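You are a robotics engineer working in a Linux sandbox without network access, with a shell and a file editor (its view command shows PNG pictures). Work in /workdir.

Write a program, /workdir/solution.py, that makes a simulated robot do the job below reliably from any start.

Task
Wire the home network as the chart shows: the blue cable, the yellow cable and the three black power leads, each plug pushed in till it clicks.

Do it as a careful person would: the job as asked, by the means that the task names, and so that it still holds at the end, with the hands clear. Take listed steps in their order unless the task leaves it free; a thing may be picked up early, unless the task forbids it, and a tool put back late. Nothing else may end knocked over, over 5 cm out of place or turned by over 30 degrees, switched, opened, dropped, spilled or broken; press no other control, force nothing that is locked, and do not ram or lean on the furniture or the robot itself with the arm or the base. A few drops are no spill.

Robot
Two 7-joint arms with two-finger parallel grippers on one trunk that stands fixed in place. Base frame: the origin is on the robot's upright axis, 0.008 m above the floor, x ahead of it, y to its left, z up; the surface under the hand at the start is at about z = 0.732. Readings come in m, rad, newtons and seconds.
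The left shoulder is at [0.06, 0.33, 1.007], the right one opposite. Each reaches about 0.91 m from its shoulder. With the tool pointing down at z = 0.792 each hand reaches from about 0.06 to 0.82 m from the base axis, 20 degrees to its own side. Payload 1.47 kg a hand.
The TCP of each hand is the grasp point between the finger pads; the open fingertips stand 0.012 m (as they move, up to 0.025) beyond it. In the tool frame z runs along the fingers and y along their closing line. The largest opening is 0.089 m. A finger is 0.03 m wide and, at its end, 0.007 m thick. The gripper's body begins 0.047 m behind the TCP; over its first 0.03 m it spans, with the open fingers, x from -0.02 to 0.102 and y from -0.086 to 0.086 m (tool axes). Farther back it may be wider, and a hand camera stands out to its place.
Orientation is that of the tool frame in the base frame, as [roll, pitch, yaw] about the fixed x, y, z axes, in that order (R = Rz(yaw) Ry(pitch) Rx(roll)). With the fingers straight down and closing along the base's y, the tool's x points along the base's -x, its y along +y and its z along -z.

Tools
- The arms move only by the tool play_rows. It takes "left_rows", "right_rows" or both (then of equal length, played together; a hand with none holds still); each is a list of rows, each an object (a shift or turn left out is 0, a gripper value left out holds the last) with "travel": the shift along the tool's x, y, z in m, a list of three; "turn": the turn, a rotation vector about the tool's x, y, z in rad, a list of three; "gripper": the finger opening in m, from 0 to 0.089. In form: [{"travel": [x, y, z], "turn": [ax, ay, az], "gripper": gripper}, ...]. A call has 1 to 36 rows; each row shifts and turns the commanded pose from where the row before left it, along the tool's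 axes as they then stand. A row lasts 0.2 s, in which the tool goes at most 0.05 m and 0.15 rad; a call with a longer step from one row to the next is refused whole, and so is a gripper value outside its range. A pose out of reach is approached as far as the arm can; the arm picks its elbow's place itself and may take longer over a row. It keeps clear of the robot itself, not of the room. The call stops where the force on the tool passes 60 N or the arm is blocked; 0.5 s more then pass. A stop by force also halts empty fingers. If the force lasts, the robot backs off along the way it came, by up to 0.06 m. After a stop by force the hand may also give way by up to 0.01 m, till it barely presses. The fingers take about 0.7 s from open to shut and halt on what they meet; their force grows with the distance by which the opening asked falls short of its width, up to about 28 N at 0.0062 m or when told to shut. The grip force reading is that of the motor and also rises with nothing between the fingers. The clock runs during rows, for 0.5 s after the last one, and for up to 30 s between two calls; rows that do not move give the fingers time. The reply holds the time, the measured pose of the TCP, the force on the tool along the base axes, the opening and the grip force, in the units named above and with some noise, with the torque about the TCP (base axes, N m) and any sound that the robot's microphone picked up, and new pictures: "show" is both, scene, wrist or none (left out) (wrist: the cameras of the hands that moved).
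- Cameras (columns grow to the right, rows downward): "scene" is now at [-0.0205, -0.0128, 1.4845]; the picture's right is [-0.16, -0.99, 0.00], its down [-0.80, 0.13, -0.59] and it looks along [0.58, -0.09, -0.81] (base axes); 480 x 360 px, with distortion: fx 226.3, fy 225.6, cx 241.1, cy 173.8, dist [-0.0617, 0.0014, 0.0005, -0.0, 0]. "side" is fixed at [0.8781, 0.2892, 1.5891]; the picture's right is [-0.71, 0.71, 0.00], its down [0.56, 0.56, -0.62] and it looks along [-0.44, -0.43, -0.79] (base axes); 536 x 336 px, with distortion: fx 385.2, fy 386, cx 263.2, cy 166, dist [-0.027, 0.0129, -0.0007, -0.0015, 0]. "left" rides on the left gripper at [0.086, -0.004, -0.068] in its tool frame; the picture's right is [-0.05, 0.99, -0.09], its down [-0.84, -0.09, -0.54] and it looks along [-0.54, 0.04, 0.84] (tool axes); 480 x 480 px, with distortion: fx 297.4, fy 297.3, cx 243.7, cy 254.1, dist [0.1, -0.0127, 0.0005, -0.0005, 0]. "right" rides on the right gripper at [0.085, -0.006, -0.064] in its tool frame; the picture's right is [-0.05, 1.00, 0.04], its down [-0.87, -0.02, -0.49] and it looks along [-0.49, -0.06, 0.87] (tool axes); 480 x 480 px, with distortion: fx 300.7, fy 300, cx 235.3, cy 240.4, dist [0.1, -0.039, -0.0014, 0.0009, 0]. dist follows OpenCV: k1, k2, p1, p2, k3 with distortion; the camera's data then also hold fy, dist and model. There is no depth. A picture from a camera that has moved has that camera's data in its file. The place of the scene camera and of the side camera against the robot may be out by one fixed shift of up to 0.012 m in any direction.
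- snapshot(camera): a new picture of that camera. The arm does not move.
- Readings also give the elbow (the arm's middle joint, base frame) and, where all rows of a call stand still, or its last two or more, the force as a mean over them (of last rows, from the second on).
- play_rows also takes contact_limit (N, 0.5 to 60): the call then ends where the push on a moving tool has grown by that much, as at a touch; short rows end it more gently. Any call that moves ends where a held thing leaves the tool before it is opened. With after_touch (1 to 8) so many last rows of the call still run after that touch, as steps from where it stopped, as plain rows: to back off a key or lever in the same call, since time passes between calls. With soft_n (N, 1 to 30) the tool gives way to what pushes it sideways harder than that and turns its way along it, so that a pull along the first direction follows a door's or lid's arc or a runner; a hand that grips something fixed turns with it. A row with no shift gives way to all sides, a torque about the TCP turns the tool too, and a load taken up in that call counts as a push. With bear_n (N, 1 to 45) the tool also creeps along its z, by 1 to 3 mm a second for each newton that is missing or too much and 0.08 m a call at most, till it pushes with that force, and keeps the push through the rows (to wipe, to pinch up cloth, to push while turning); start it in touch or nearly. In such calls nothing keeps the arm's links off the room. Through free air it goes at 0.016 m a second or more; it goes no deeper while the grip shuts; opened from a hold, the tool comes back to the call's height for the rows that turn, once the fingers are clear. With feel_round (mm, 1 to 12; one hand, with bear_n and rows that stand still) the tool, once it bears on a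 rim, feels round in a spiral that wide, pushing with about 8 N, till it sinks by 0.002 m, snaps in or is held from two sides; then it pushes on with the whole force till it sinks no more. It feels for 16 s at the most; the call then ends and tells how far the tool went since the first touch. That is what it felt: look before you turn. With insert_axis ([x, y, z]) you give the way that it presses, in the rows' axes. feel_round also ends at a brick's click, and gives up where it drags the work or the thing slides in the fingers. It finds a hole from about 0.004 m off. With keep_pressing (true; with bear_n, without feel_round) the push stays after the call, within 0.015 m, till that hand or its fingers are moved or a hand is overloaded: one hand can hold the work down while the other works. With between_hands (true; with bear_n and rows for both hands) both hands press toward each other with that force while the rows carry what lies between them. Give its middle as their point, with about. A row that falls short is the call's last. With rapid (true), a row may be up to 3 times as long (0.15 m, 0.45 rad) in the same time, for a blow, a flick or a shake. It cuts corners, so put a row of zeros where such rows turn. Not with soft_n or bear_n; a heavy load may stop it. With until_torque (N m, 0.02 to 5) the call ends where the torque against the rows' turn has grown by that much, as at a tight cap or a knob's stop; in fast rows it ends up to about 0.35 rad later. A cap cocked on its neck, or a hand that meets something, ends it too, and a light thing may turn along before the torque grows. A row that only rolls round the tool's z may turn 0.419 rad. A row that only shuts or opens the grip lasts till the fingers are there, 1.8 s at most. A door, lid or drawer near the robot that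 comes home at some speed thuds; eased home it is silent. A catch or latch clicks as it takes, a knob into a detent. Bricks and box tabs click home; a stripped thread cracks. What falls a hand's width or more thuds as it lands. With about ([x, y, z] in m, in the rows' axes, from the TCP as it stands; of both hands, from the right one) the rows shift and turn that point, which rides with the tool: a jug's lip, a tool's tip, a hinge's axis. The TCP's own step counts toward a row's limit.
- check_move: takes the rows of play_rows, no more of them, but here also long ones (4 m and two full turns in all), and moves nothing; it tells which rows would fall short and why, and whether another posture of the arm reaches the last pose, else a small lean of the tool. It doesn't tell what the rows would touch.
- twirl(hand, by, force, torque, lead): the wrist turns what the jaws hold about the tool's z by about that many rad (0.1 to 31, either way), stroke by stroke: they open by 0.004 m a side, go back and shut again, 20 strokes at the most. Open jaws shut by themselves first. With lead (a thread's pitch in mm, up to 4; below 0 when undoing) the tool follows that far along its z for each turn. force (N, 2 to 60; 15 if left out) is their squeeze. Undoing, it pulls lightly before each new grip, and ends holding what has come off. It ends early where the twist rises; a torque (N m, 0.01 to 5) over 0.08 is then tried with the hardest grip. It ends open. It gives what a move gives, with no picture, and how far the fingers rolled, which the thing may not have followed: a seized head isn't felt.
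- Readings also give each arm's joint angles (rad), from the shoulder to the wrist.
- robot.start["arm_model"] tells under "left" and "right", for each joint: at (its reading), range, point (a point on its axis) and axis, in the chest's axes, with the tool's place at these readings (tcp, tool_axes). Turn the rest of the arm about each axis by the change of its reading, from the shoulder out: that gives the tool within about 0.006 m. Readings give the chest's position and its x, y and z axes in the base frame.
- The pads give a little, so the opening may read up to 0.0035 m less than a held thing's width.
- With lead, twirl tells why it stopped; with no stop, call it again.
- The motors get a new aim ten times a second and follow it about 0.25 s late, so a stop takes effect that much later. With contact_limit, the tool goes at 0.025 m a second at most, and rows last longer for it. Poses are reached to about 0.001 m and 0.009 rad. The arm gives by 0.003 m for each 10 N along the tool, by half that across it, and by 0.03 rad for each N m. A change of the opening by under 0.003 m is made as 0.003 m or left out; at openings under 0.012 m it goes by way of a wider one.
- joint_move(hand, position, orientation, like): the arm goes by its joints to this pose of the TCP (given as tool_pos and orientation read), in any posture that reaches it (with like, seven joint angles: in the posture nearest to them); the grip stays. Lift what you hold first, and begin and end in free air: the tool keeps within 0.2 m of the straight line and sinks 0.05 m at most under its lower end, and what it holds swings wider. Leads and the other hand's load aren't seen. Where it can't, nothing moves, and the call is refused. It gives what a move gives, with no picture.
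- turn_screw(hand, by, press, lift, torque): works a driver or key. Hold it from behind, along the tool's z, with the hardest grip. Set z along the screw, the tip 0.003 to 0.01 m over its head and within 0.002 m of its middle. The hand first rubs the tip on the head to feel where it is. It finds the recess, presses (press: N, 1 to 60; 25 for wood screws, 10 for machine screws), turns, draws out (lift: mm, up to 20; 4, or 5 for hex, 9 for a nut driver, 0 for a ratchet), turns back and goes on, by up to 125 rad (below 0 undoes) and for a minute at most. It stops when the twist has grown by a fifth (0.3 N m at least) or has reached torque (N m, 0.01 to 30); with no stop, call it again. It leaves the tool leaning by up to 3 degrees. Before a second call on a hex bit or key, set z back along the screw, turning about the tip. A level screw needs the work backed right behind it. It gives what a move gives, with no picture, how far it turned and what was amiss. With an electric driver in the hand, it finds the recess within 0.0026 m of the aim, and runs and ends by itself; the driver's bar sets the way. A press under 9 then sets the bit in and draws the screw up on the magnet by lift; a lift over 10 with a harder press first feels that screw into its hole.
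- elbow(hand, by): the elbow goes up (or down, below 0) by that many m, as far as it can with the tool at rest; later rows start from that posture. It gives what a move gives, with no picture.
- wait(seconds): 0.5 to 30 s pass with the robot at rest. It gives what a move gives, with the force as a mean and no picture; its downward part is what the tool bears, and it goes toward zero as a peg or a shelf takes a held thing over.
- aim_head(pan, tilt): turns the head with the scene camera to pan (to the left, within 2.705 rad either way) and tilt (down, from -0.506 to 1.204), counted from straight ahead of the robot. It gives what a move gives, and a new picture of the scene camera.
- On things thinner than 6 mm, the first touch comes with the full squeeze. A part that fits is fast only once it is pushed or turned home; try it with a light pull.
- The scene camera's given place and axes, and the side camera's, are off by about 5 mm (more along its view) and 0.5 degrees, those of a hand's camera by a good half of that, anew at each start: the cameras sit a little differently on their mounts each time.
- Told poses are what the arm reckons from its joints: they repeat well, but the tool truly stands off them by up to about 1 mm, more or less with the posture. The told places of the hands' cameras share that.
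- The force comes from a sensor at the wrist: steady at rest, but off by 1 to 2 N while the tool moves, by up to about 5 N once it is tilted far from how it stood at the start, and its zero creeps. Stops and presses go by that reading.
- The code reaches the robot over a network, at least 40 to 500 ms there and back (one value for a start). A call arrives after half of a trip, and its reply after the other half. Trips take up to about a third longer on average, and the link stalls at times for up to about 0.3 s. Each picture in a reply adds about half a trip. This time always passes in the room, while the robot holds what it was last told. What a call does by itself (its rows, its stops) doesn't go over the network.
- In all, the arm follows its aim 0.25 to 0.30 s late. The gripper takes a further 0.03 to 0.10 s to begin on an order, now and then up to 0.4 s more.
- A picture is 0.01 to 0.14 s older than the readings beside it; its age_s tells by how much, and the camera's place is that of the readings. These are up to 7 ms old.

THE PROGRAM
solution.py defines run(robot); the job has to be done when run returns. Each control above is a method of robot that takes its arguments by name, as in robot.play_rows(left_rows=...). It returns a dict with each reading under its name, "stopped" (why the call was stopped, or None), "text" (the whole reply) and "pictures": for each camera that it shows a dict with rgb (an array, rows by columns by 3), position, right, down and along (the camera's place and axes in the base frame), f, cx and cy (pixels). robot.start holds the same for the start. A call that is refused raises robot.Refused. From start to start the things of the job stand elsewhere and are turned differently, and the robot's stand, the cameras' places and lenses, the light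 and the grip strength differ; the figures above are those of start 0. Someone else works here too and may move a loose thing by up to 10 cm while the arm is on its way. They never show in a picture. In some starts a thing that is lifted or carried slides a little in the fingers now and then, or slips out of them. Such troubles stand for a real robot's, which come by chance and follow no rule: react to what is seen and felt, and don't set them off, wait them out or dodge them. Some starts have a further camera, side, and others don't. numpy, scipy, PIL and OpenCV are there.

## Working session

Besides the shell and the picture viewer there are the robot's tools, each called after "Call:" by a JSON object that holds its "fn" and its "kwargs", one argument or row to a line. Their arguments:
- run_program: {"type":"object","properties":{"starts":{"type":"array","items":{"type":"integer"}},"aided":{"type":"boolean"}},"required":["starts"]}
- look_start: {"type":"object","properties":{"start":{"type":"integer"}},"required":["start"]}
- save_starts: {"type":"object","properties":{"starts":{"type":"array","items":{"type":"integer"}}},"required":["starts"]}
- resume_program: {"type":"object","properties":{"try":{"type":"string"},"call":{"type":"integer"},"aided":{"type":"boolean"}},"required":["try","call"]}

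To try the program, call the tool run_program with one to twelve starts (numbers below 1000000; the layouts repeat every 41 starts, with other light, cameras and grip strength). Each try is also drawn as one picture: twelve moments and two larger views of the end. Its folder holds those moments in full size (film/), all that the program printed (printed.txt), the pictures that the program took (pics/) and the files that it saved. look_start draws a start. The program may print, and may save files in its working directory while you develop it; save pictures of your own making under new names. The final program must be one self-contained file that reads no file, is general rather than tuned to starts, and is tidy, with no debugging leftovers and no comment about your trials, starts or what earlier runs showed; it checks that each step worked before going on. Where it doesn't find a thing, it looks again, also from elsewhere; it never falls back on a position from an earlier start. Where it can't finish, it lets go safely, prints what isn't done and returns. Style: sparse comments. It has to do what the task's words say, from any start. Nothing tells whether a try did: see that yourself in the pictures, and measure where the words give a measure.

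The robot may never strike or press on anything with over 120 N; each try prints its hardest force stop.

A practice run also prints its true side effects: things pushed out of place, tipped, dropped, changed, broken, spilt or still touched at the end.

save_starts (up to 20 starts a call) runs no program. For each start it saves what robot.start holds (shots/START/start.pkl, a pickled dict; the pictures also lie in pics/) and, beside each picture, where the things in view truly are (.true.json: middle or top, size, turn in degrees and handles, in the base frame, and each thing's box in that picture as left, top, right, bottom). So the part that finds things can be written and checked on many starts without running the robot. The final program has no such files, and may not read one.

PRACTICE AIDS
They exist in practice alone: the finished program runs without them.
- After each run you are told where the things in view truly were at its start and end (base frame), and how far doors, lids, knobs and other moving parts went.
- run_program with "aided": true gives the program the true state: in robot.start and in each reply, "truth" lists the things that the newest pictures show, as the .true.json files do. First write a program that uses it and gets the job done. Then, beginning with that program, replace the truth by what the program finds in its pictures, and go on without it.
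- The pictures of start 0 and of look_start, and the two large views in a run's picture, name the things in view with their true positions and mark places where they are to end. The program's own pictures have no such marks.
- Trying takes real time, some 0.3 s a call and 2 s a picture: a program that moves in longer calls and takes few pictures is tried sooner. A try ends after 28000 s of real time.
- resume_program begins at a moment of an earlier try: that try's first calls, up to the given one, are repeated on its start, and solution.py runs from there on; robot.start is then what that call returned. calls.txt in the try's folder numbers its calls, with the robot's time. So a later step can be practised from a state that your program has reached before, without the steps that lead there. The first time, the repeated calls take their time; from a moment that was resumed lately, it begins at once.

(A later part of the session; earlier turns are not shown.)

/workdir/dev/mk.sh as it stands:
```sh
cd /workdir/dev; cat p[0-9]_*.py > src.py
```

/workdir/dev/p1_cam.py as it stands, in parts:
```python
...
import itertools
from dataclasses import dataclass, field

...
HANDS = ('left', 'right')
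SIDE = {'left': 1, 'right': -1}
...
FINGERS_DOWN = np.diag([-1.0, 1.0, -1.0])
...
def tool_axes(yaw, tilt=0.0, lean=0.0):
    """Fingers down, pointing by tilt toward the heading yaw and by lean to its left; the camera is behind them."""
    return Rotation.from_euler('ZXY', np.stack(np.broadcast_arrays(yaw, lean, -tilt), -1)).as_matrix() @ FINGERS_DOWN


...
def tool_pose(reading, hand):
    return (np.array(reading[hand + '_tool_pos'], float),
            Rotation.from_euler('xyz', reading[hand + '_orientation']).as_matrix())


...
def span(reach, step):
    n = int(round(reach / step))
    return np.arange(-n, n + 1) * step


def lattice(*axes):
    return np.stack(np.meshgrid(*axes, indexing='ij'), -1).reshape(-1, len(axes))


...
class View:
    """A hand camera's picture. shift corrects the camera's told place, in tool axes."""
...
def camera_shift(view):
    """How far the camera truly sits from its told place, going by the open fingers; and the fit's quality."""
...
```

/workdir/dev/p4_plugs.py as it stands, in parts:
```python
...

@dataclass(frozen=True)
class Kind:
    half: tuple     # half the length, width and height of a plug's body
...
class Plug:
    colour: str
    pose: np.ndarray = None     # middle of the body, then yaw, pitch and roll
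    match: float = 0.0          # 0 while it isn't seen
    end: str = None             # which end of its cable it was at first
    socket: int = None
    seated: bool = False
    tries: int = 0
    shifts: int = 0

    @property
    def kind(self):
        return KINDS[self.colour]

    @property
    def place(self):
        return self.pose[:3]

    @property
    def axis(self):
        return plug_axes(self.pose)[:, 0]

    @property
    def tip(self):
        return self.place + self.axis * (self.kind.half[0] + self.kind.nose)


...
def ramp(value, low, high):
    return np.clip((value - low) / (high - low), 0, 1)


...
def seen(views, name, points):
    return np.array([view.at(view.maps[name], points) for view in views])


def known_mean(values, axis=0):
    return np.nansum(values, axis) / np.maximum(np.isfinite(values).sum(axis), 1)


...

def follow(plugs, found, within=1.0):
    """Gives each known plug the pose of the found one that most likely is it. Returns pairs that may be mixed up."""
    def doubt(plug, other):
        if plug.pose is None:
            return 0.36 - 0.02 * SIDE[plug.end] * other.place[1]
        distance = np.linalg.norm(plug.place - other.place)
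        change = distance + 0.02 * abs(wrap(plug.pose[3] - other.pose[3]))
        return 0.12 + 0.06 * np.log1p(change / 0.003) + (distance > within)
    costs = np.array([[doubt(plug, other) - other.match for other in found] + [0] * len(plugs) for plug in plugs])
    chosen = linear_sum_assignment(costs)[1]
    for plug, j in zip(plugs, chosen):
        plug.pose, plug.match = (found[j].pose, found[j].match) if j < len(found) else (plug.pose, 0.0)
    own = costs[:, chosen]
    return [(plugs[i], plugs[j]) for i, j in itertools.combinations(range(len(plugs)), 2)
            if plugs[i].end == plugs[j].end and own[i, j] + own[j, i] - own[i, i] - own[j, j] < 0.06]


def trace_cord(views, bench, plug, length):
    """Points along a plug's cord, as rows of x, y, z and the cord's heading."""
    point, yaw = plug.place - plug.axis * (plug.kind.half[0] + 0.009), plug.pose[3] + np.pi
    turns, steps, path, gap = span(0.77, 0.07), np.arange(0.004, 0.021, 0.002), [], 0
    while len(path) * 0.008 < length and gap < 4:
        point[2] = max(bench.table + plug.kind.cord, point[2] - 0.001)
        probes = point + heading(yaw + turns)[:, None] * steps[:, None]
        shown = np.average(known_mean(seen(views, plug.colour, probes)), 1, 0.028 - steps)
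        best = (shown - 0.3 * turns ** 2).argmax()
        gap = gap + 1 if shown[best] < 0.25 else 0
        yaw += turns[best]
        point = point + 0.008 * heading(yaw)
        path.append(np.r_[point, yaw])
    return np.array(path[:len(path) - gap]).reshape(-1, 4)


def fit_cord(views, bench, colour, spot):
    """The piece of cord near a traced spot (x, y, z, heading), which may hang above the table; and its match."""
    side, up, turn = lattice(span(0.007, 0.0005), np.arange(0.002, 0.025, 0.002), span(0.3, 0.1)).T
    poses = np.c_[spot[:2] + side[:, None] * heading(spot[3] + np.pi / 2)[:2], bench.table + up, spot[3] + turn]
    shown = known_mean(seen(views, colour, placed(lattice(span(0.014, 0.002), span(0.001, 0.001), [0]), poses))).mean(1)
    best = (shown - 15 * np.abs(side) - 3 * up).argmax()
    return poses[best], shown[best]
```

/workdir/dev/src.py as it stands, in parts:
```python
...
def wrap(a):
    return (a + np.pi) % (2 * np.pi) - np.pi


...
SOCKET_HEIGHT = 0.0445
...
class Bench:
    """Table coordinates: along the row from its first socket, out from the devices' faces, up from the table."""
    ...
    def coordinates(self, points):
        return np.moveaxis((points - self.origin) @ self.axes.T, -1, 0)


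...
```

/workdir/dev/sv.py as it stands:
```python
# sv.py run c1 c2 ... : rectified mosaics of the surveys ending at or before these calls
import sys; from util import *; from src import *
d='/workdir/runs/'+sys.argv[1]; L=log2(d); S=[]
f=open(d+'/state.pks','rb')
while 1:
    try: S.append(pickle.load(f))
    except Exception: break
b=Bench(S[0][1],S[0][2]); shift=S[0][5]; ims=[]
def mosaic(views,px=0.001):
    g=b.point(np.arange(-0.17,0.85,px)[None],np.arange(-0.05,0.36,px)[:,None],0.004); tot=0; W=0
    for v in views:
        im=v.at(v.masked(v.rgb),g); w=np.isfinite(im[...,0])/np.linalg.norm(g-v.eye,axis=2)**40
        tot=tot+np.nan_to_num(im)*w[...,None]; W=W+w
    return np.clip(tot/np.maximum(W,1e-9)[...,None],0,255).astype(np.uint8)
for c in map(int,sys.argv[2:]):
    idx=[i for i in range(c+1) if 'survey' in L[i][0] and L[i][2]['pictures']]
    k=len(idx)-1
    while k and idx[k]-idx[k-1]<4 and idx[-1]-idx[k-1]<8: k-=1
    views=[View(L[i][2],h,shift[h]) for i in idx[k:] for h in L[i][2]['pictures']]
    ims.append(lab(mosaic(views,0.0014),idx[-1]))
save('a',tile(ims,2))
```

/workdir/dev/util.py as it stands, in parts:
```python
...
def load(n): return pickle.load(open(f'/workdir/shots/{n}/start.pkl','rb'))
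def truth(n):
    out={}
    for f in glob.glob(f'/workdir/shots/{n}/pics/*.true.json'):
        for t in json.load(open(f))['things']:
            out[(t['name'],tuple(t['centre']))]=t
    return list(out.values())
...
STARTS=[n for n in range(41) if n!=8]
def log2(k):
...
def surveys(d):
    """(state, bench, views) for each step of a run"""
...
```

View /workdir/start0/pics/000_side.png

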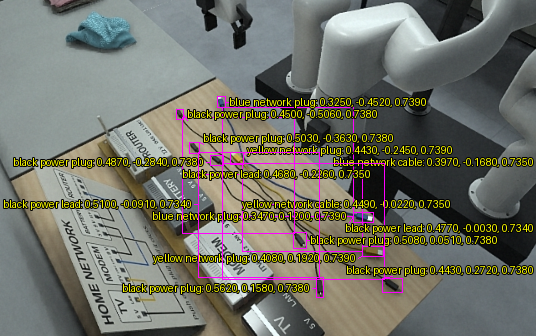

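```bash
cd /workdir/dev && cat > x5.py <<'E'
from util import *; from src import *
R=pickle.load(open('rows.pkl','rb'))
for n in STARTS:
    T=[t for t in truth(n) if 'plug' in t['name']]
    row=R[n][1]; B=Bench(row,row[2]-SOCKET_HEIGHT)
    o=[]
    for t in T:
        s,d,h=B.coordinates(np.array(t['centre']))*1000
        o.append((s>300,d,'%s(%d,%d,%d)'%(t['name'][2],s,d,np.degrees(wrap(np.radians(t['yaw']+90)-B.yaw)))))
    o.sort()
    print(n,' '.join(x[2] for x in o if not x[0]),'|',' '.join(x[2] for x in o if x[0]))
print(set(t['name'] for t in truth(0)))
E
python3 x5.py; python3 sv.py 011_start0 40 100 200 300 400 500
```

```text
0 a(51,79,55) a(163,122,82) a(-50,209,100) l(33,235,128) u(110,289,121) | a(575,85,-91) a(498,109,-82) a(723,123,-100) l(464,156,-89) u(682,253,-111)
1 u(89,-35,62) a(155,47,84) a(50,69,135) a(-9,127,84) l(3,211,63) | a(585,47,-125) a(487,177,-152) a(693,195,-92) l(438,207,-72) u(626,215,-121)
2 a(44,123,63) a(165,129,81) a(-43,181,96) u(21,250,83) l(14,288,86) | a(552,77,-99) a(716,78,-87) a(515,156,-94) u(611,191,-67) l(438,194,-59)
3 a(-5,18,93) a(172,133,117) a(182,166,94) u(-63,219,93) l(111,283,106) | a(542,19,-85) a(718,50,-61) a(691,115,-30) l(546,215,-81) u(532,278,-104)
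4 a(149,54,19) a(33,126,48) l(31,195,57) u(69,256,96) a(14,289,71) | a(650,110,-61) a(547,183,-116) a(537,205,-83) u(674,221,-93) l(449,234,-69)
5 a(32,22,89) a(70,104,95) a(-5,148,71) l(88,209,77) u(-18,261,97) | a(520,16,-83) a(630,49,-84) a(495,168,-44) l(531,205,-81) u(585,245,-87)
6 a(59,31,77) a(-2,71,88) a(71,189,113) l(79,220,46) u(-28,265,91) | a(600,42,-70) a(560,81,-91) a(585,185,-132) u(578,244,-88) l(448,280,-51)
7 a(186,26,23) a(51,45,79) l(-28,205,73) u(50,259,91) a(-30,273,94) | a(649,80,-64) a(606,142,-100) l(412,173,-87) a(529,223,-85) u(655,269,-91)
9 a(-55,23,86) a(56,84,128) a(162,154,70) u(11,169,84) l(126,209,95) | a(604,8,-87) a(631,58,-113) a(477,59,-97) l(571,185,-86) u(607,257,-99)
10 a(133,-1,77) a(149,40,111) a(40,98,105) l(21,222,68) u(127,278,104) | a(669,91,-126) l(448,158,-80) a(666,169,-115) u(681,276,-50) a(529,277,-60)
11 a(7,16,103) a(108,71,47) a(113,150,87) l(165,189,77) u(-48,246,102) | a(588,124,-158) a(479,146,-103) a(675,173,-92) l(602,195,-77) u(535,289,-65)
12 a(27,118,102) a(170,145,80) a(-70,166,104) l(120,201,101) u(85,276,71) | a(469,10,-64) a(573,15,-69) a(654,178,-88) u(671,229,-57) l(531,267,-127)
13 a(11,14,72) a(52,124,67) a(168,189,95) l(131,222,91) u(-49,224,87) | a(514,28,-48) a(568,93,-53) a(695,160,-74) l(572,174,-71) u(551,268,-104)
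14 a(130,22,81) a(58,28,70) l(-14,87,81) a(-4,206,113) u(22,231,87) | a(596,10,-86) a(671,121,-102) a(540,162,-109) u(627,222,-93) l(406,226,-114)
15 a(-50,13,78) a(192,58,82) u(-16,82,36) a(74,119,67) l(-6,264,146) | a(727,104,-128) a(500,123,-101) a(615,123,-74) u(535,190,-96) l(375,226,-124)
16 a(59,80,135) a(75,144,114) l(34,145,56) u(-40,209,70) a(41,267,98) | a(611,17,-94) a(547,90,-75) a(593,163,-78) u(541,198,-116) l(460,209,-84)
17 a(17,90,63) a(19,130,62) a(107,211,89) u(-25,224,90) l(-47,268,82) | a(524,108,-99) a(548,131,-100) u(580,225,-89) a(629,234,-135) l(367,270,-56)
18 a(32,10,88) a(201,53,84) a(-7,89,106) l(145,158,128) u(134,257,58) | a(582,60,-58) a(525,62,-123) a(710,80,-39) l(549,193,-138) u(705,240,-86)
19 a(180,47,62) a(-50,92,94) l(-34,151,82) a(109,209,130) u(133,260,89) | a(510,49,-85) a(621,78,-45) a(695,151,-80) l(402,163,-107) u(733,289,-71)
20 a(222,27,45) a(107,30,65) l(-28,130,111) a(134,199,102) u(-22,258,94) | a(690,38,-72) a(575,118,-101) l(390,170,-109) a(663,202,-67) u(564,309,-110)
21 a(48,98,83) a(162,150,95) a(57,182,119) l(-45,195,85) u(166,280,93) | a(707,28,-77) a(590,51,-82) l(395,140,-78) a(606,158,-96) u(746,165,-89)
22 a(43,24,135) a(31,53,54) a(125,157,84) u(-1,162,84) l(19,229,90) | a(543,44,-139) a(519,129,-63) a(685,204,-95) u(601,219,-95) l(451,265,-100)
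23 a(74,98,86) a(233,122,32) a(18,141,94) l(-3,198,89) u(176,284,113) | a(590,40,-127) a(726,153,-88) a(548,156,-57) l(429,157,-65) u(762,300,-101)
24 a(115,24,76) a(-19,50,92) l(23,113,116) a(61,182,126) u(131,224,62) | a(481,68,-54) l(446,132,-108) a(522,161,-72) a(661,162,-103) u(701,270,-117)
25 a(47,30,70) a(-2,121,151) a(133,126,144) u(30,164,37) l(23,250,121) | a(593,2,-79) a(490,78,-93) a(619,145,-141) u(522,196,-133) l(436,267,-95)
26 a(152,14,89) a(68,136,56) a(-25,207,115) l(12,248,75) u(144,313,102) | a(714,21,-90) u(721,171,-59) a(477,184,-112) a(598,197,-113) l(458,260,-92)
27 a(-4,31,87) a(-1,69,84) a(119,90,59) l(-6,223,124) u(152,257,105) | a(552,25,-85) a(548,109,-94) a(626,128,-59) l(405,217,-112) u(749,291,-83)
28 a(93,39,85) a(55,119,119) a(22,175,86) l(19,232,75) u(146,264,80) | a(644,48,-93) a(555,166,-136) l(451,186,-69) u(734,205,-64) a(550,248,-120)
29 a(67,-5,73) a(187,73,112) a(0,185,150) l(74,232,70) u(70,253,89) | a(507,20,-71) a(611,51,-66) a(692,144,-80) l(518,236,-95) u(671,283,-81)
30 a(142,29,64) a(46,142,116) a(126,183,87) u(-7,190,108) l(7,234,80) | a(588,13,-68) a(646,142,-148) u(581,147,-101) a(688,197,-91) l(446,245,-101)
31 a(18,31,125) a(15,149,55) a(97,202,138) l(85,242,110) u(113,268,110) | a(520,12,-77) a(505,91,-37) a(611,145,-58) l(518,215,-106) u(706,217,-71)
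32 a(44,23,99) a(98,85,81) l(-43,95,64) u(-45,186,58) a(42,192,94) | a(598,18,-86) a(651,116,-99) a(564,140,-40) l(378,230,-99) u(536,257,-87)
33 a(93,62,59) a(-9,144,94) a(80,182,66) l(-62,228,92) u(39,265,54) | a(595,37,-83) a(524,148,-155) a(608,158,-132) l(384,210,-87) u(603,268,-114)
34 a(60,58,86) a(-14,70,57) l(-1,122,72) a(79,165,87) u(13,261,57) | a(509,61,-83) a(622,88,-93) l(428,128,-67) a(601,170,-84) u(587,223,-83)
35 a(225,65,72) a(84,70,96) l(-52,91,67) a(33,206,25) u(78,293,95) | a(593,132,-108) a(703,167,-131) l(385,174,-104) a(533,198,-119) u(677,256,-96)
36 a(98,104,70) a(16,159,98) a(-20,184,85) l(-40,237,110) u(138,275,97) | a(643,19,-78) a(537,89,-63) a(534,218,-105) u(714,219,-110) l(388,275,-105)
37 a(64,0,79) l(10,27,76) a(151,151,85) a(17,191,93) u(34,259,88) | a(609,61,-120) a(574,135,-85) a(710,201,-96) l(407,221,-121) u(639,279,-91)
38 a(181,73,76) a(-3,129,131) l(185,149,86) u(-14,159,68) a(105,176,69) | l(597,28,-55) a(700,40,-83) a(476,55,-100) u(564,175,-77) a(636,181,-53)
39 a(53,43,100) a(45,123,40) a(112,187,96) l(52,237,104) u(-29,292,117) | a(578,7,-80) a(564,104,-139) a(671,123,-83) l(493,181,-80) u(565,238,-84)
40 a(39,45,81) a(0,167,82) a(-81,199,95) l(17,264,135) u(113,287,111) | a(550,38,-37) a(459,133,-62) u(702,195,-99) a(549,271,-113) l(418,281,-94)
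{'black power plug', 'yellow network plug', 'black power lead', 'blue network cable', 'yellow network cable', 'blue network plug'}
```

View /workdir/v/a.png

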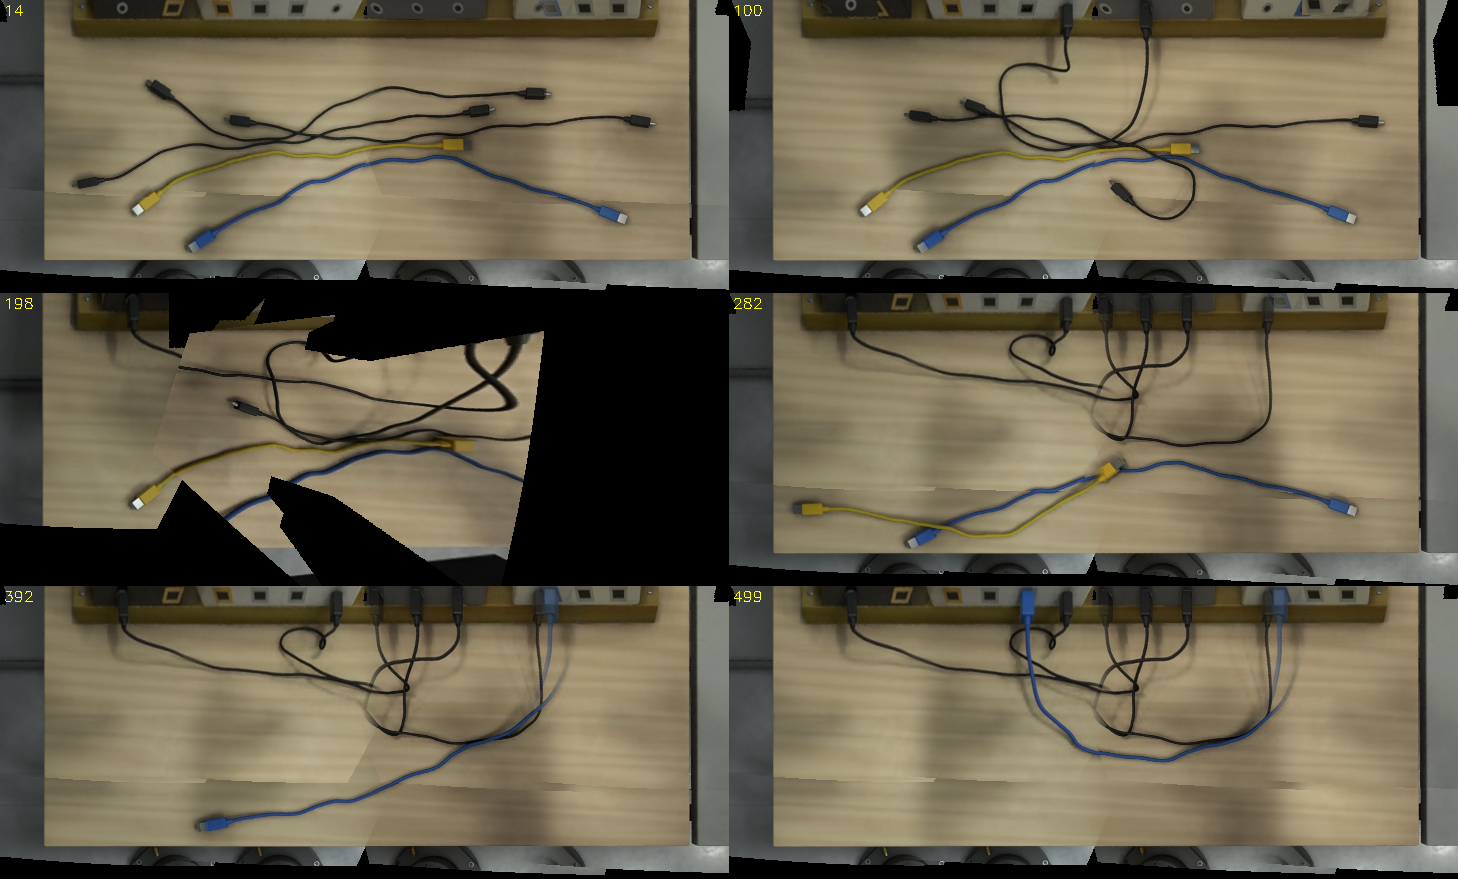

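```bash
cd /workdir/dev && for d in ../runs/011_*; do echo $d $(grep -h 'pick short' $d/dbg.txt | awk '{print $8}' | sort | uniq -c | awk '{printf "%s×%s ",$2,$1}'); tail -1 $d/dbg.txt | cut -c1-30; done; python3 - <<'E'
from util import *
import itertools
S=load(0)
print(np.round(S['arm_model']['left']['range'],2).tolist())
print([ (t['name']) for t in json.load(open('/workdir/shots/0/pics/000_scene.true.json'))['things']] if os.path.exists('/workdir/shots/0/pics/000_scene.true.json') else os.listdir('/workdir/shots/0/pics'))
mx=[];amb={0.575:[],0.585:[]}
for n in STARTS+[41,42,43,82,83]:
    f=glob.glob(f'/workdir/shots/{n}/pics/*scene.true.json')[0]
    T=[np.array(t['centre']) for t in json.load(open(f))['things'] if t['name']=='black power plug']
    if len(T)!=6: print(n,len(T)); continue
    d=[np.linalg.norm(T[i]-T[i+1]) for i in (0,2,4)]; mx+=d
    T.sort(key=lambda p:-p[1])
    for th in amb: amb[th].append(sum(all(np.linalg.norm(a-b)<th for a,b in zip(T[:3],p)) for p in itertools.permutations(T[3:])))
print(np.round(sorted(mx)[:5],3),np.round(sorted(mx)[-12:],3)); print(amb)
E
cat ../runs/011_start0/printed.txt | tail -20; ls ../runs/011_start0
```

```text
../runs/011_start0 0.0121×4 0.0123×4 0.0132×1 0.0136×1 0.0152×3
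[c635 t1476 r2273] survey blue
../runs/011_start17 0.0124×1
[c32 t76 r76] pick short 0.001
../runs/011_start2 0.0120×7 0.0123×2 0.0129×1 0.0148×3 0.0151×2 0.0157×2
[c607 t1146 r1510] STOP stoppe
../runs/011_start34 0.0121×17 0.0124×11 0.0127×1 0.0133×1 0.0149×2 0.0152×1 0.0155×1 0.0161×1
[c797 t1700 r2247] survey blue
../runs/011_start35 0.0000×3 0.0121×9 0.0148×3 0.0151×4 0.0160×1
[c658 t1418 r1922] survey blue
../runs/011_start4 0.0120×7 0.0124×2 0.0128×3 0.0148×2 0.0152×2 0.0160×1
[c612 t1358 r1815] survey blue
[[-3.05, 3.05], [-2.02, 2.06], [-3.05, 3.05], [-0.05, 3.16], [-3.05, 3.05], [-1.66, 3.11], [-3.05, 3.05]]
['blue network cable', 'blue network plug', 'blue network plug', 'yellow network cable', 'yellow network plug', 'yellow network plug', 'black power lead', 'black power plug', 'black power plug', 'black power lead', 'black power plug', 'black power plug', 'black power lead', 'black power plug', 'black power plug']
[0.462 0.466 0.469 0.476 0.478] [0.562 0.562 0.562 0.562 0.562 0.563 0.563 0.563 0.563 0.563 0.563 0.563]
{0.575: [1, 1, 1, 2, 2, 2, 2, 1, 1, 2, 1, 1, 2, 1, 1, 4, 2, 1, 1, 1, 2, 2, 1, 2, 1, 1, 2, 2, 1, 2, 2, 1, 2, 2, 2, 2, 1, 1, 2, 2, 1, 1, 1, 1, 1], 0.585: [1, 1, 1, 2, 2, 2, 2, 1, 2, 2, 2, 1, 2, 1, 1, 4, 2, 1, 1, 6, 2, 2, 2, 2, 2, 1, 2, 2, 1, 2, 2, 2, 2, 2, 2, 2, 1, 1, 2, 2, 1, 1, 1, 1, 1]}
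Not done: a yellow plug is not plugged in
Not done: a yellow plug is not plugged in
real time 2278
calls.txt
dbg.txt
film
film.png
log.pks
pics
printed.txt
solution.py
state.pks
```

```bash
cd /workdir/dev && sed -i 's/from dataclasses import dataclass, field/from dataclasses import dataclass/' p1_cam.py && python3 - <<'E'
import re
s=open('p4_plugs.py').read()
s=s.replace("""    end: str = None             # which end of its cable it was at first
""","""    end: str = None             # which end of its cable it was at first
    home: float = None          # where along the row it was first seen
""")
s=s.replace("def follow(plugs, found, within=1.0):","def follow(plugs, found, bench, within=1.0):")
s=s.replace("return 0.36 - 0.02 * SIDE[plug.end] * other.place[1]","return 0.36 + 0.3 * ramp(SIDE[plug.end] * (bench.coordinates(other.place)[0] - MIDDLE), -0.05, 0.1)")
s=s.replace('''def trace_cord(''','''class Leads:
    """What is known of which plugs share a cord: the orders of the right ends that may match the left ends."""

    def __init__(self, plugs):
        self.left, right = ([plug for plug in plugs if plug.end == end] for end in HANDS)
        self.orders = [order for order in itertools.permutations(right)
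                       if all(a.colour == b.colour for a, b in zip(self.left, order))]

    def pairs(self):
        return list(zip(self.left, self.orders[0]))

    def partners(self, plug):
        return list({pair[pair[0] is plug]: 0 for order in self.orders for pair in zip(self.left, order) if plug in pair})

    def mix(self, a, b):
        for order in list(self.orders):
            i, j = map((self.left if a.end == 'left' else order).index, (a, b))
            swapped = tuple(order[{i: j, j: i}.get(k, k)] for k in range(len(order)))
            if swapped not in self.orders:
                self.orders.append(swapped)

    def keep(self, possible):
        """Keeps the orders whose pairs are all possible. If there is none, loose plugs must have been mixed up."""
        for _ in range(3):
            kept = [order for order in self.orders if all(map(possible, self.left, order))]
            if kept:
                self.orders = kept
                return
            for a, b in itertools.combinations(self.left + list(self.orders[0]), 2):
                if (a.colour, a.end) == (b.colour, b.end) and not a.seated and not b.seated:
                    self.mix(a, b)

    def check_lengths(self):
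        self.keep(lambda a, b: min(a.match, b.match) < 0.5 or np.linalg.norm(a.place - b.place) < a.kind.length + 0.012)

    def join(self, plug, other):
        self.keep(lambda *pair: (plug in pair) == (other in pair))


def trace_cord(''')
s=s.replace('''def fit_cord(views, bench, colour, spot):
    """The piece of cord near a traced spot (x, y, z, heading), which may hang above the table; and its match."""
    side, up, turn = lattice(span(0.007, 0.0005), np.arange(0.002, 0.025, 0.002), span(0.3, 0.1)).T''','''def fit_cord(views, bench, colour, spot, swing=0.3):
    """The piece of cord near a spot (x, y, z, heading), which may hang above the table; and its match."""
    side, up, turn = lattice(span(0.007, 0.0005), np.arange(0.002, 0.025, 0.002), span(swing, 0.1)).T''')
s=s.replace('''@dataclass(frozen=True)
class Kind:''','''MIDDLE = 0.32       # along the row


@dataclass(frozen=True)
class Kind:''')
open('p4_plugs.py','w').write(s)
E
cat > p5_arms.py <<'E'


# ---------------------------------------------------------------- arms

TIP = np.array([0, 0, 0.0246])
EASY_POSTURE = np.array([-1.0, 0.45, 1.2, 2.0, -0.3, 1.3, -2.5])


class Arms:
    """Moves the hands through stances and keeps the latest readings."""

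    def __init__(self, robot):
        self.robot = robot
        self.reading, self.sounds = {}, ''
        self.now = {hand: np.zeros(6) for hand in HANDS}
        self.take(robot.start)
        self.shoulder = {hand: np.add(robot.start['chest position'], robot.start['arm_model'][hand]['point'][0])
                         for hand in HANDS}
        self.shift, self.eye, self.fits = {}, {}, {hand: [] for hand in HANDS}
        for hand in HANDS:
            self.calibrate(hand)

    def take(self, reply):
        self.reading = {**{k: v for k, v in self.reading.items() if k.startswith(('left_', 'right_'))}, **reply}
        self.sounds += str(reply.get('heard') or '')
        for hand in HANDS:
            self.locate(hand, self.now[hand][3])

    def locate(self, hand, near_yaw):
        point, axes = tool_pose(self.reading, hand)
        yaw, lean, pitch = Rotation.from_matrix(axes @ FINGERS_DOWN).as_euler('ZXY')
        self.now[hand] = np.r_[point, near_yaw + wrap(yaw - near_yaw), -pitch, lean]

    def call(self, name, **arguments):
        self.take(getattr(self.robot, name)(**arguments))

    def opening(self, hand):
        return self.reading[hand + '_grip_width']

    def pictured(self, hand):
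        if hand not in (self.reading.get('pictures') or {}):
            self.call('snapshot', camera=hand)
        return self.reading

    def view(self, hand, reading=None):
        return View(reading or self.pictured(hand), hand, self.shift[hand])

    def calibrate(self, hand):
        view = View(self.pictured(hand), hand)
        shift, quality = camera_shift(view)
        self.fits[hand].append((quality, shift @ view.tool))
        least = max(0.5, max(q for q, _ in self.fits[hand]) - 0.15)
        self.shift[hand] = np.median([s for q, s in self.fits[hand] if q >= least] or [np.zeros(3)], 0)
        self.eye[hand] = (view.eye - view.tcp) @ view.tool + self.shift[hand]

    def stretch(self, hand, stances):
        """The share of the arm's comfortable reach that stances take."""
        down = tool_axes(*stances[..., 3:].T)[..., 2]
        arm = stances[..., :3] - 0.15 * down - self.shoulder[hand]
        along = (arm * down).sum(-1)
        return np.hypot(along, np.sqrt((arm * arm).sum(-1) - along ** 2) - 0.076) / 0.628

    def rows(self, hand, way, step, swing=0.125):
        rows, last = [], self.now[hand]
        for goal in way:
            change = goal - last
            count = max(np.linalg.norm(change[:3]) / step, (np.hypot(*change[3:5]) + abs(change[5])) / swing, 1)
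            for here in np.linspace(last, goal, int(np.ceil(count)) + 1)[1:]:
                axes = tool_axes(*last[3:])
                rows.append({'travel': ((here - last)[:3] @ axes).tolist(),
                             'turn': Rotation.from_matrix(axes.T @ tool_axes(*here[3:])).as_rotvec().tolist()})
                last = here
        return rows

    def move(self, ways, step=0.045, opening=None, look=False, **options):
        """Plays each hand's way, all at once, and tells whether they got to its end."""
        rows = {hand: self.rows(hand, way, step) for hand, way in ways.items()}
        yaws = {hand: (self.now[hand][3] + way[-1][3]) / 2 for hand, way in ways.items()}
        count = max(map(len, rows.values())) + look
        for hand in rows:
            rows[hand] += [{} for _ in range(count - len(rows[hand]))]
            if opening is not None:
                rows[hand][0]['gripper'] = opening
        for first in range(0, count, 36):
            show = {'show': 'wrist'} if look and first + 36 >= count else {}
            self.call('play_rows', **{h + '_rows': r[first:first + 36] for h, r in rows.items()}, **show, **options)
            arrived = not self.reading['stopped'] and 'out of reach' not in self.reading['text']
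            if not arrived:
                break
        for hand, yaw in yaws.items():
            self.locate(hand, yaw)
        return arrived

    def guarded(self, hand, way, step, force):
        return self.move({hand: way}, step, contact_limit=force)

    def grip(self, hand, opening):
        self.call('play_rows', **{hand + '_rows': [{'gripper': opening}]})
        return self.opening(hand)

    def ease(self, hand, slack=1.0):
        """Brings an arm whose joints have wandered back to an easy posture."""
        off = np.abs(self.reading[hand + '_joint angles'] - EASY_POSTURE)
        if (off > slack * np.array([1.5, 1.3, 1.6, 2.0, 1.6, 1.25, 2.0])).any():
            try:
                self.call('joint_move', hand=hand, position=[0.4, SIDE[hand] * 0.3, 1.1],
                          orientation=[np.pi, 0, np.pi], like=EASY_POSTURE.tolist())
            except self.robot.Refused:
                return
            self.locate(hand, 0.0)
E
python3 - <<'E'
from util import *
L=log2('/workdir/runs/011_start0')
np.set_printoptions(precision=2,suppress=True,linewidth=200)
for i,e in enumerate(L[:20]): print(i,e[0],e[1],np.array(e[2]['left_joint angles']),np.array(e[2]['right_joint angles']))
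for h in ('left','right'):
    J=np.array([load(n)[h+'_joint angles'] for n in STARTS]); print(J.min(0),J.max(0))
print(L[40][2]['text'])
E
```

```text
0 _run_module_as_main/_run_code start [ 0.41  0.04  0.2   1.85 -0.01  1.25 -2.52] [ 1.36 -0.89 -0.8   2.11 -0.59  1.71 -2.45]
1 find_devices play_rows [ 0.34 -0.64  0.03  2.42 -0.02  1.26 -2.77] [ 1.27 -1.01 -0.68  2.4  -0.64  1.56 -2.31]
2 find_devices/measure_sockets/look play_rows [ 0.26  0.22 -0.07  2.31 -0.12  0.2  -2.93] [ 2.31 -0.46 -1.96  2.26 -1.19  0.6  -1.82]
3 find_devices/measure_sockets/look play_rows [ 0.26  0.4   0.01  1.82 -0.03  0.83 -2.96] [ 2.28 -0.67 -1.89  1.96 -0.83  1.   -2.27]
4 find_devices/measure_sockets/look play_rows [ 0.44  0.26 -0.1   2.25 -0.31  0.24 -2.62] [ 2.   -0.38 -1.86  2.38 -1.17  0.47 -1.97]
5 find_devices/measure_sockets/look play_rows [ 0.65  0.36 -0.12  2.07 -0.41  0.35 -2.34] [ 1.56 -0.42 -1.76  2.45 -1.14  0.37 -2.31]
6 find_devices/measure_sockets/look play_rows [ 0.52  0.59  0.07  1.51 -0.1   0.95 -2.62] [ 1.75 -0.65 -1.8   2.07 -0.81  0.96 -2.68]
7 find_devices/measure_sockets/look play_rows [ 0.75  0.47 -0.09  1.89 -0.43  0.46 -2.21] [ 1.39 -0.52 -1.77  2.42 -1.11  0.39 -2.54]
8 read_links/park play_rows [ 0.75  0.47 -0.09  1.89 -0.43  0.46 -2.21] [ 0.99 -0.86 -1.34  2.15 -0.86  1.3  -3.03]
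9 read_links/look play_rows [ 1.03  0.23 -0.26  1.87 -0.95  0.55 -1.74] [ 0.99 -0.85 -1.34  2.15 -0.86  1.3  -3.03]
10 read_links/look play_rows [ 1.15  0.37 -0.26  1.67 -0.87  0.68 -1.72] [ 0.99 -0.85 -1.34  2.15 -0.86  1.3  -3.03]
11 survey/look play_rows [ 0.69 -0.09 -0.43  2.22 -0.01  1.15 -2.97] [ 0.99 -0.78 -1.17  2.35 -0.69  1.4  -2.82]
12 survey/look play_rows [ 0.96  0.16 -0.32  1.94  0.14  1.18 -2.67] [ 1.34 -0.57 -1.07  2.39 -0.45  1.24 -2.47]
13 survey/look play_rows [ 0.92  0.24 -0.33  1.89  0.07  0.98 -2.67] [ 1.41 -0.45 -1.19  2.33 -0.53  1.   -2.5 ]
14 survey/look play_rows [ 0.69  0.02 -0.46  2.16  0.01  0.91 -3.02] [ 1.07 -0.67 -1.29  2.31 -0.73  1.12 -2.84]
15 touch_table/park play_rows [ 0.69  0.02 -0.46  2.16  0.01  0.91 -3.01] [ 0.99 -0.88 -1.33  2.15 -0.88  1.32 -3.02]
16 touch_table play_rows [ 0.86  0.69 -0.29  1.65  0.25  0.84 -2.78] [ 1.   -0.88 -1.33  2.15 -0.88  1.32 -3.02]
17 touch_table play_rows [ 0.85  0.73 -0.28  1.65  0.25  0.8  -2.78] [ 1.   -0.88 -1.33  2.15 -0.88  1.32 -3.02]
18 touch_table play_rows [ 0.85  0.73 -0.28  1.65  0.25  0.8  -2.78] [ 1.   -0.88 -1.33  2.15 -0.88  1.32 -3.02]
19 touch_table/withdraw play_rows [ 0.85  0.58 -0.29  1.62  0.18  0.97 -2.74] [ 1.   -0.88 -1.33  2.15 -0.88  1.32 -3.02]
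[ 0.26 -0.98 -0.95  1.68 -0.57  1.22 -2.77] [ 1.63  0.06  0.26  2.16  0.01  1.9  -2.27]
[-1.18 -0.89 -1.1   1.52 -0.64  1.29 -2.64] [1.64 0.29 0.73 2.2  0.33 1.78 2.62]
taken
```

```bash
cd /workdir/dev && cat p3_chart.py | sed -n 30,60p && python3 - <<'E'
s=open('p4_plugs.py').read()
s=s.replace('''def follow(''','''def in_socket(views, bench, colour, mouth):
    """How clearly a plug stands out of the socket, up to 1."""
    near = sorted(views, key=lambda view: np.linalg.norm(view.eye - mouth))[:4]
    body = mouth + np.arange(0.016, 0.033, 0.002)[:, None] * bench.out
    left, middle, right = known_mean(seen(near, colour, body + span(0.016, 0.016)[:, None, None] * bench.along)).mean(1)
    return middle - min(left, right)


def follow(''')
open('p4_plugs.py','w').write(s)
E
cat > x6.py <<'E'
from util import *; from src import *
for n in (0,2,4,34,35):
    d='/workdir/runs/011_start%d'%n; A={};B={}
    for st,b,f in list(surveys(d))[::3]:
        V=f(); seated={p['socket'] for p in st[8] if p['seated']}
        for c,*ss in st[4]:
            for k in ss: (A if k in seated else B).setdefault(k,[]).append(in_socket(V,b,c,st[3][k]))
    print(n,'seated min',{k:round(float(min(v)),2) for k,v in sorted(A.items())}); print('  empty max',{k:round(float(max(v)),2) for k,v in sorted(B.items())})
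E
sh mk.sh; python3 x6.py
```

```text
    ink, count = sheet.max(2), len(SOCKET_Y)
    solid = blur(cv2.erode(ink, np.ones((5, 5), np.uint8)), 1.0)
    peaks = solid * (solid == ndimage.maximum_filter1d(solid, 17, axis=1))
    top = int(np.sort(peaks, axis=1)[:, -count].argmax())
    squares = np.sort(np.argsort(peaks[top])[-count:])
    if peaks[top, squares].min() < 0.25:
        return None
    ends = {}
    for socket, x in enumerate(squares):
        leg = ink[top:, max(x - 3, 0):x + 4].max(1) > 0.3
        length = int(np.r_[ndimage.maximum_filter1d(leg, 17), False].argmin()) - 8
        if length > 15:
            ends[socket] = top + length - 2
    links = []
    for a, b in itertools.combinations(ends, 2):
        if abs(ends[a] - ends[b]) <= 5:
            y = (ends[a] + ends[b]) // 2
            bar = sheet[y - 3:y + 4, squares[a]:squares[b]].max(0)
            red, _, blue = np.median(bar, 0)
            colour = 'yellow' if blue > red + 0.22 else 'blue' if red > blue + 0.22 else 'black'
            links.append((np.mean(bar.max(1) > 0.3), colour, a, b))
    wiring = []
    for drawn, colour, a, b in sorted(links, reverse=True):
        if drawn > 0.7 and a in ends and b in ends and SOCKET_ROUND[a] == SOCKET_ROUND[b] == (colour == 'black'):
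            wiring.append((colour, a, b))
            del ends[a], ends[b]
    return wiring if sorted(w[0] for w in wiring) == ['black'] * 3 + ['blue', 'yellow'] else None
0 seated min {0: 0.82, 4: 1.0, 5: 1.0, 6: 0.6, 7: 0.58, 8: 0.71, 9: 1.0, 10: 1.0}
  empty max {0: 0.0, 1: 0.03, 2: 0.04, 4: 0.0, 5: 0.0, 6: 0.0, 7: 0.0, 8: 0.0, 9: 0.0, 10: 0.0}
2 seated min {0: 0.74, 1: 0.39, 4: 1.0, 5: 0.97, 6: 0.8, 7: 0.97, 9: 1.0, 10: 1.0}
  empty max {0: 0.0, 1: 0.02, 2: 0.04, 4: 0.0, 5: 0.0, 6: 0.0, 7: 0.0, 8: 0.0, 9: 0.0, 10: 0.0}
4 seated min {0: 0.96, 2: 0.72, 4: 1.0, 5: 0.99, 6: 0.69, 7: 0.84, 8: 0.89, 9: 0.99, 10: 1.0}
  empty max {0: 0.0, 1: 0.02, 2: 0.03, 4: 0.0, 5: 0.0, 6: 0.0, 7: 0.0, 8: 0.0, 9: 0.0, 10: 0.0}
34 seated min {0: 0.67, 1: 0.86, 2: 0.9, 4: 1.0, 5: 0.98, 6: 0.85, 7: 0.83, 9: 0.99, 10: 1.0}
  empty max {0: 0.02, 1: 0.03, 2: 0.01, 4: 0.0, 5: 0.0, 6: 0.0, 7: 0.0, 8: 0.0, 9: 0.0, 10: 0.0}
35 seated min {0: 0.69, 1: 0.59, 4: 1.0, 5: 0.0, 6: 0.67, 7: 0.7, 8: 0.74, 9: 0.98, 10: 1.0}
  empty max {0: 0.01, 1: 0.01, 2: 0.04, 4: 0.0, 5: 0.02, 6: 0.0, 7: 0.0, 8: 0.0, 9: 0.01, 10: 0.0}
```

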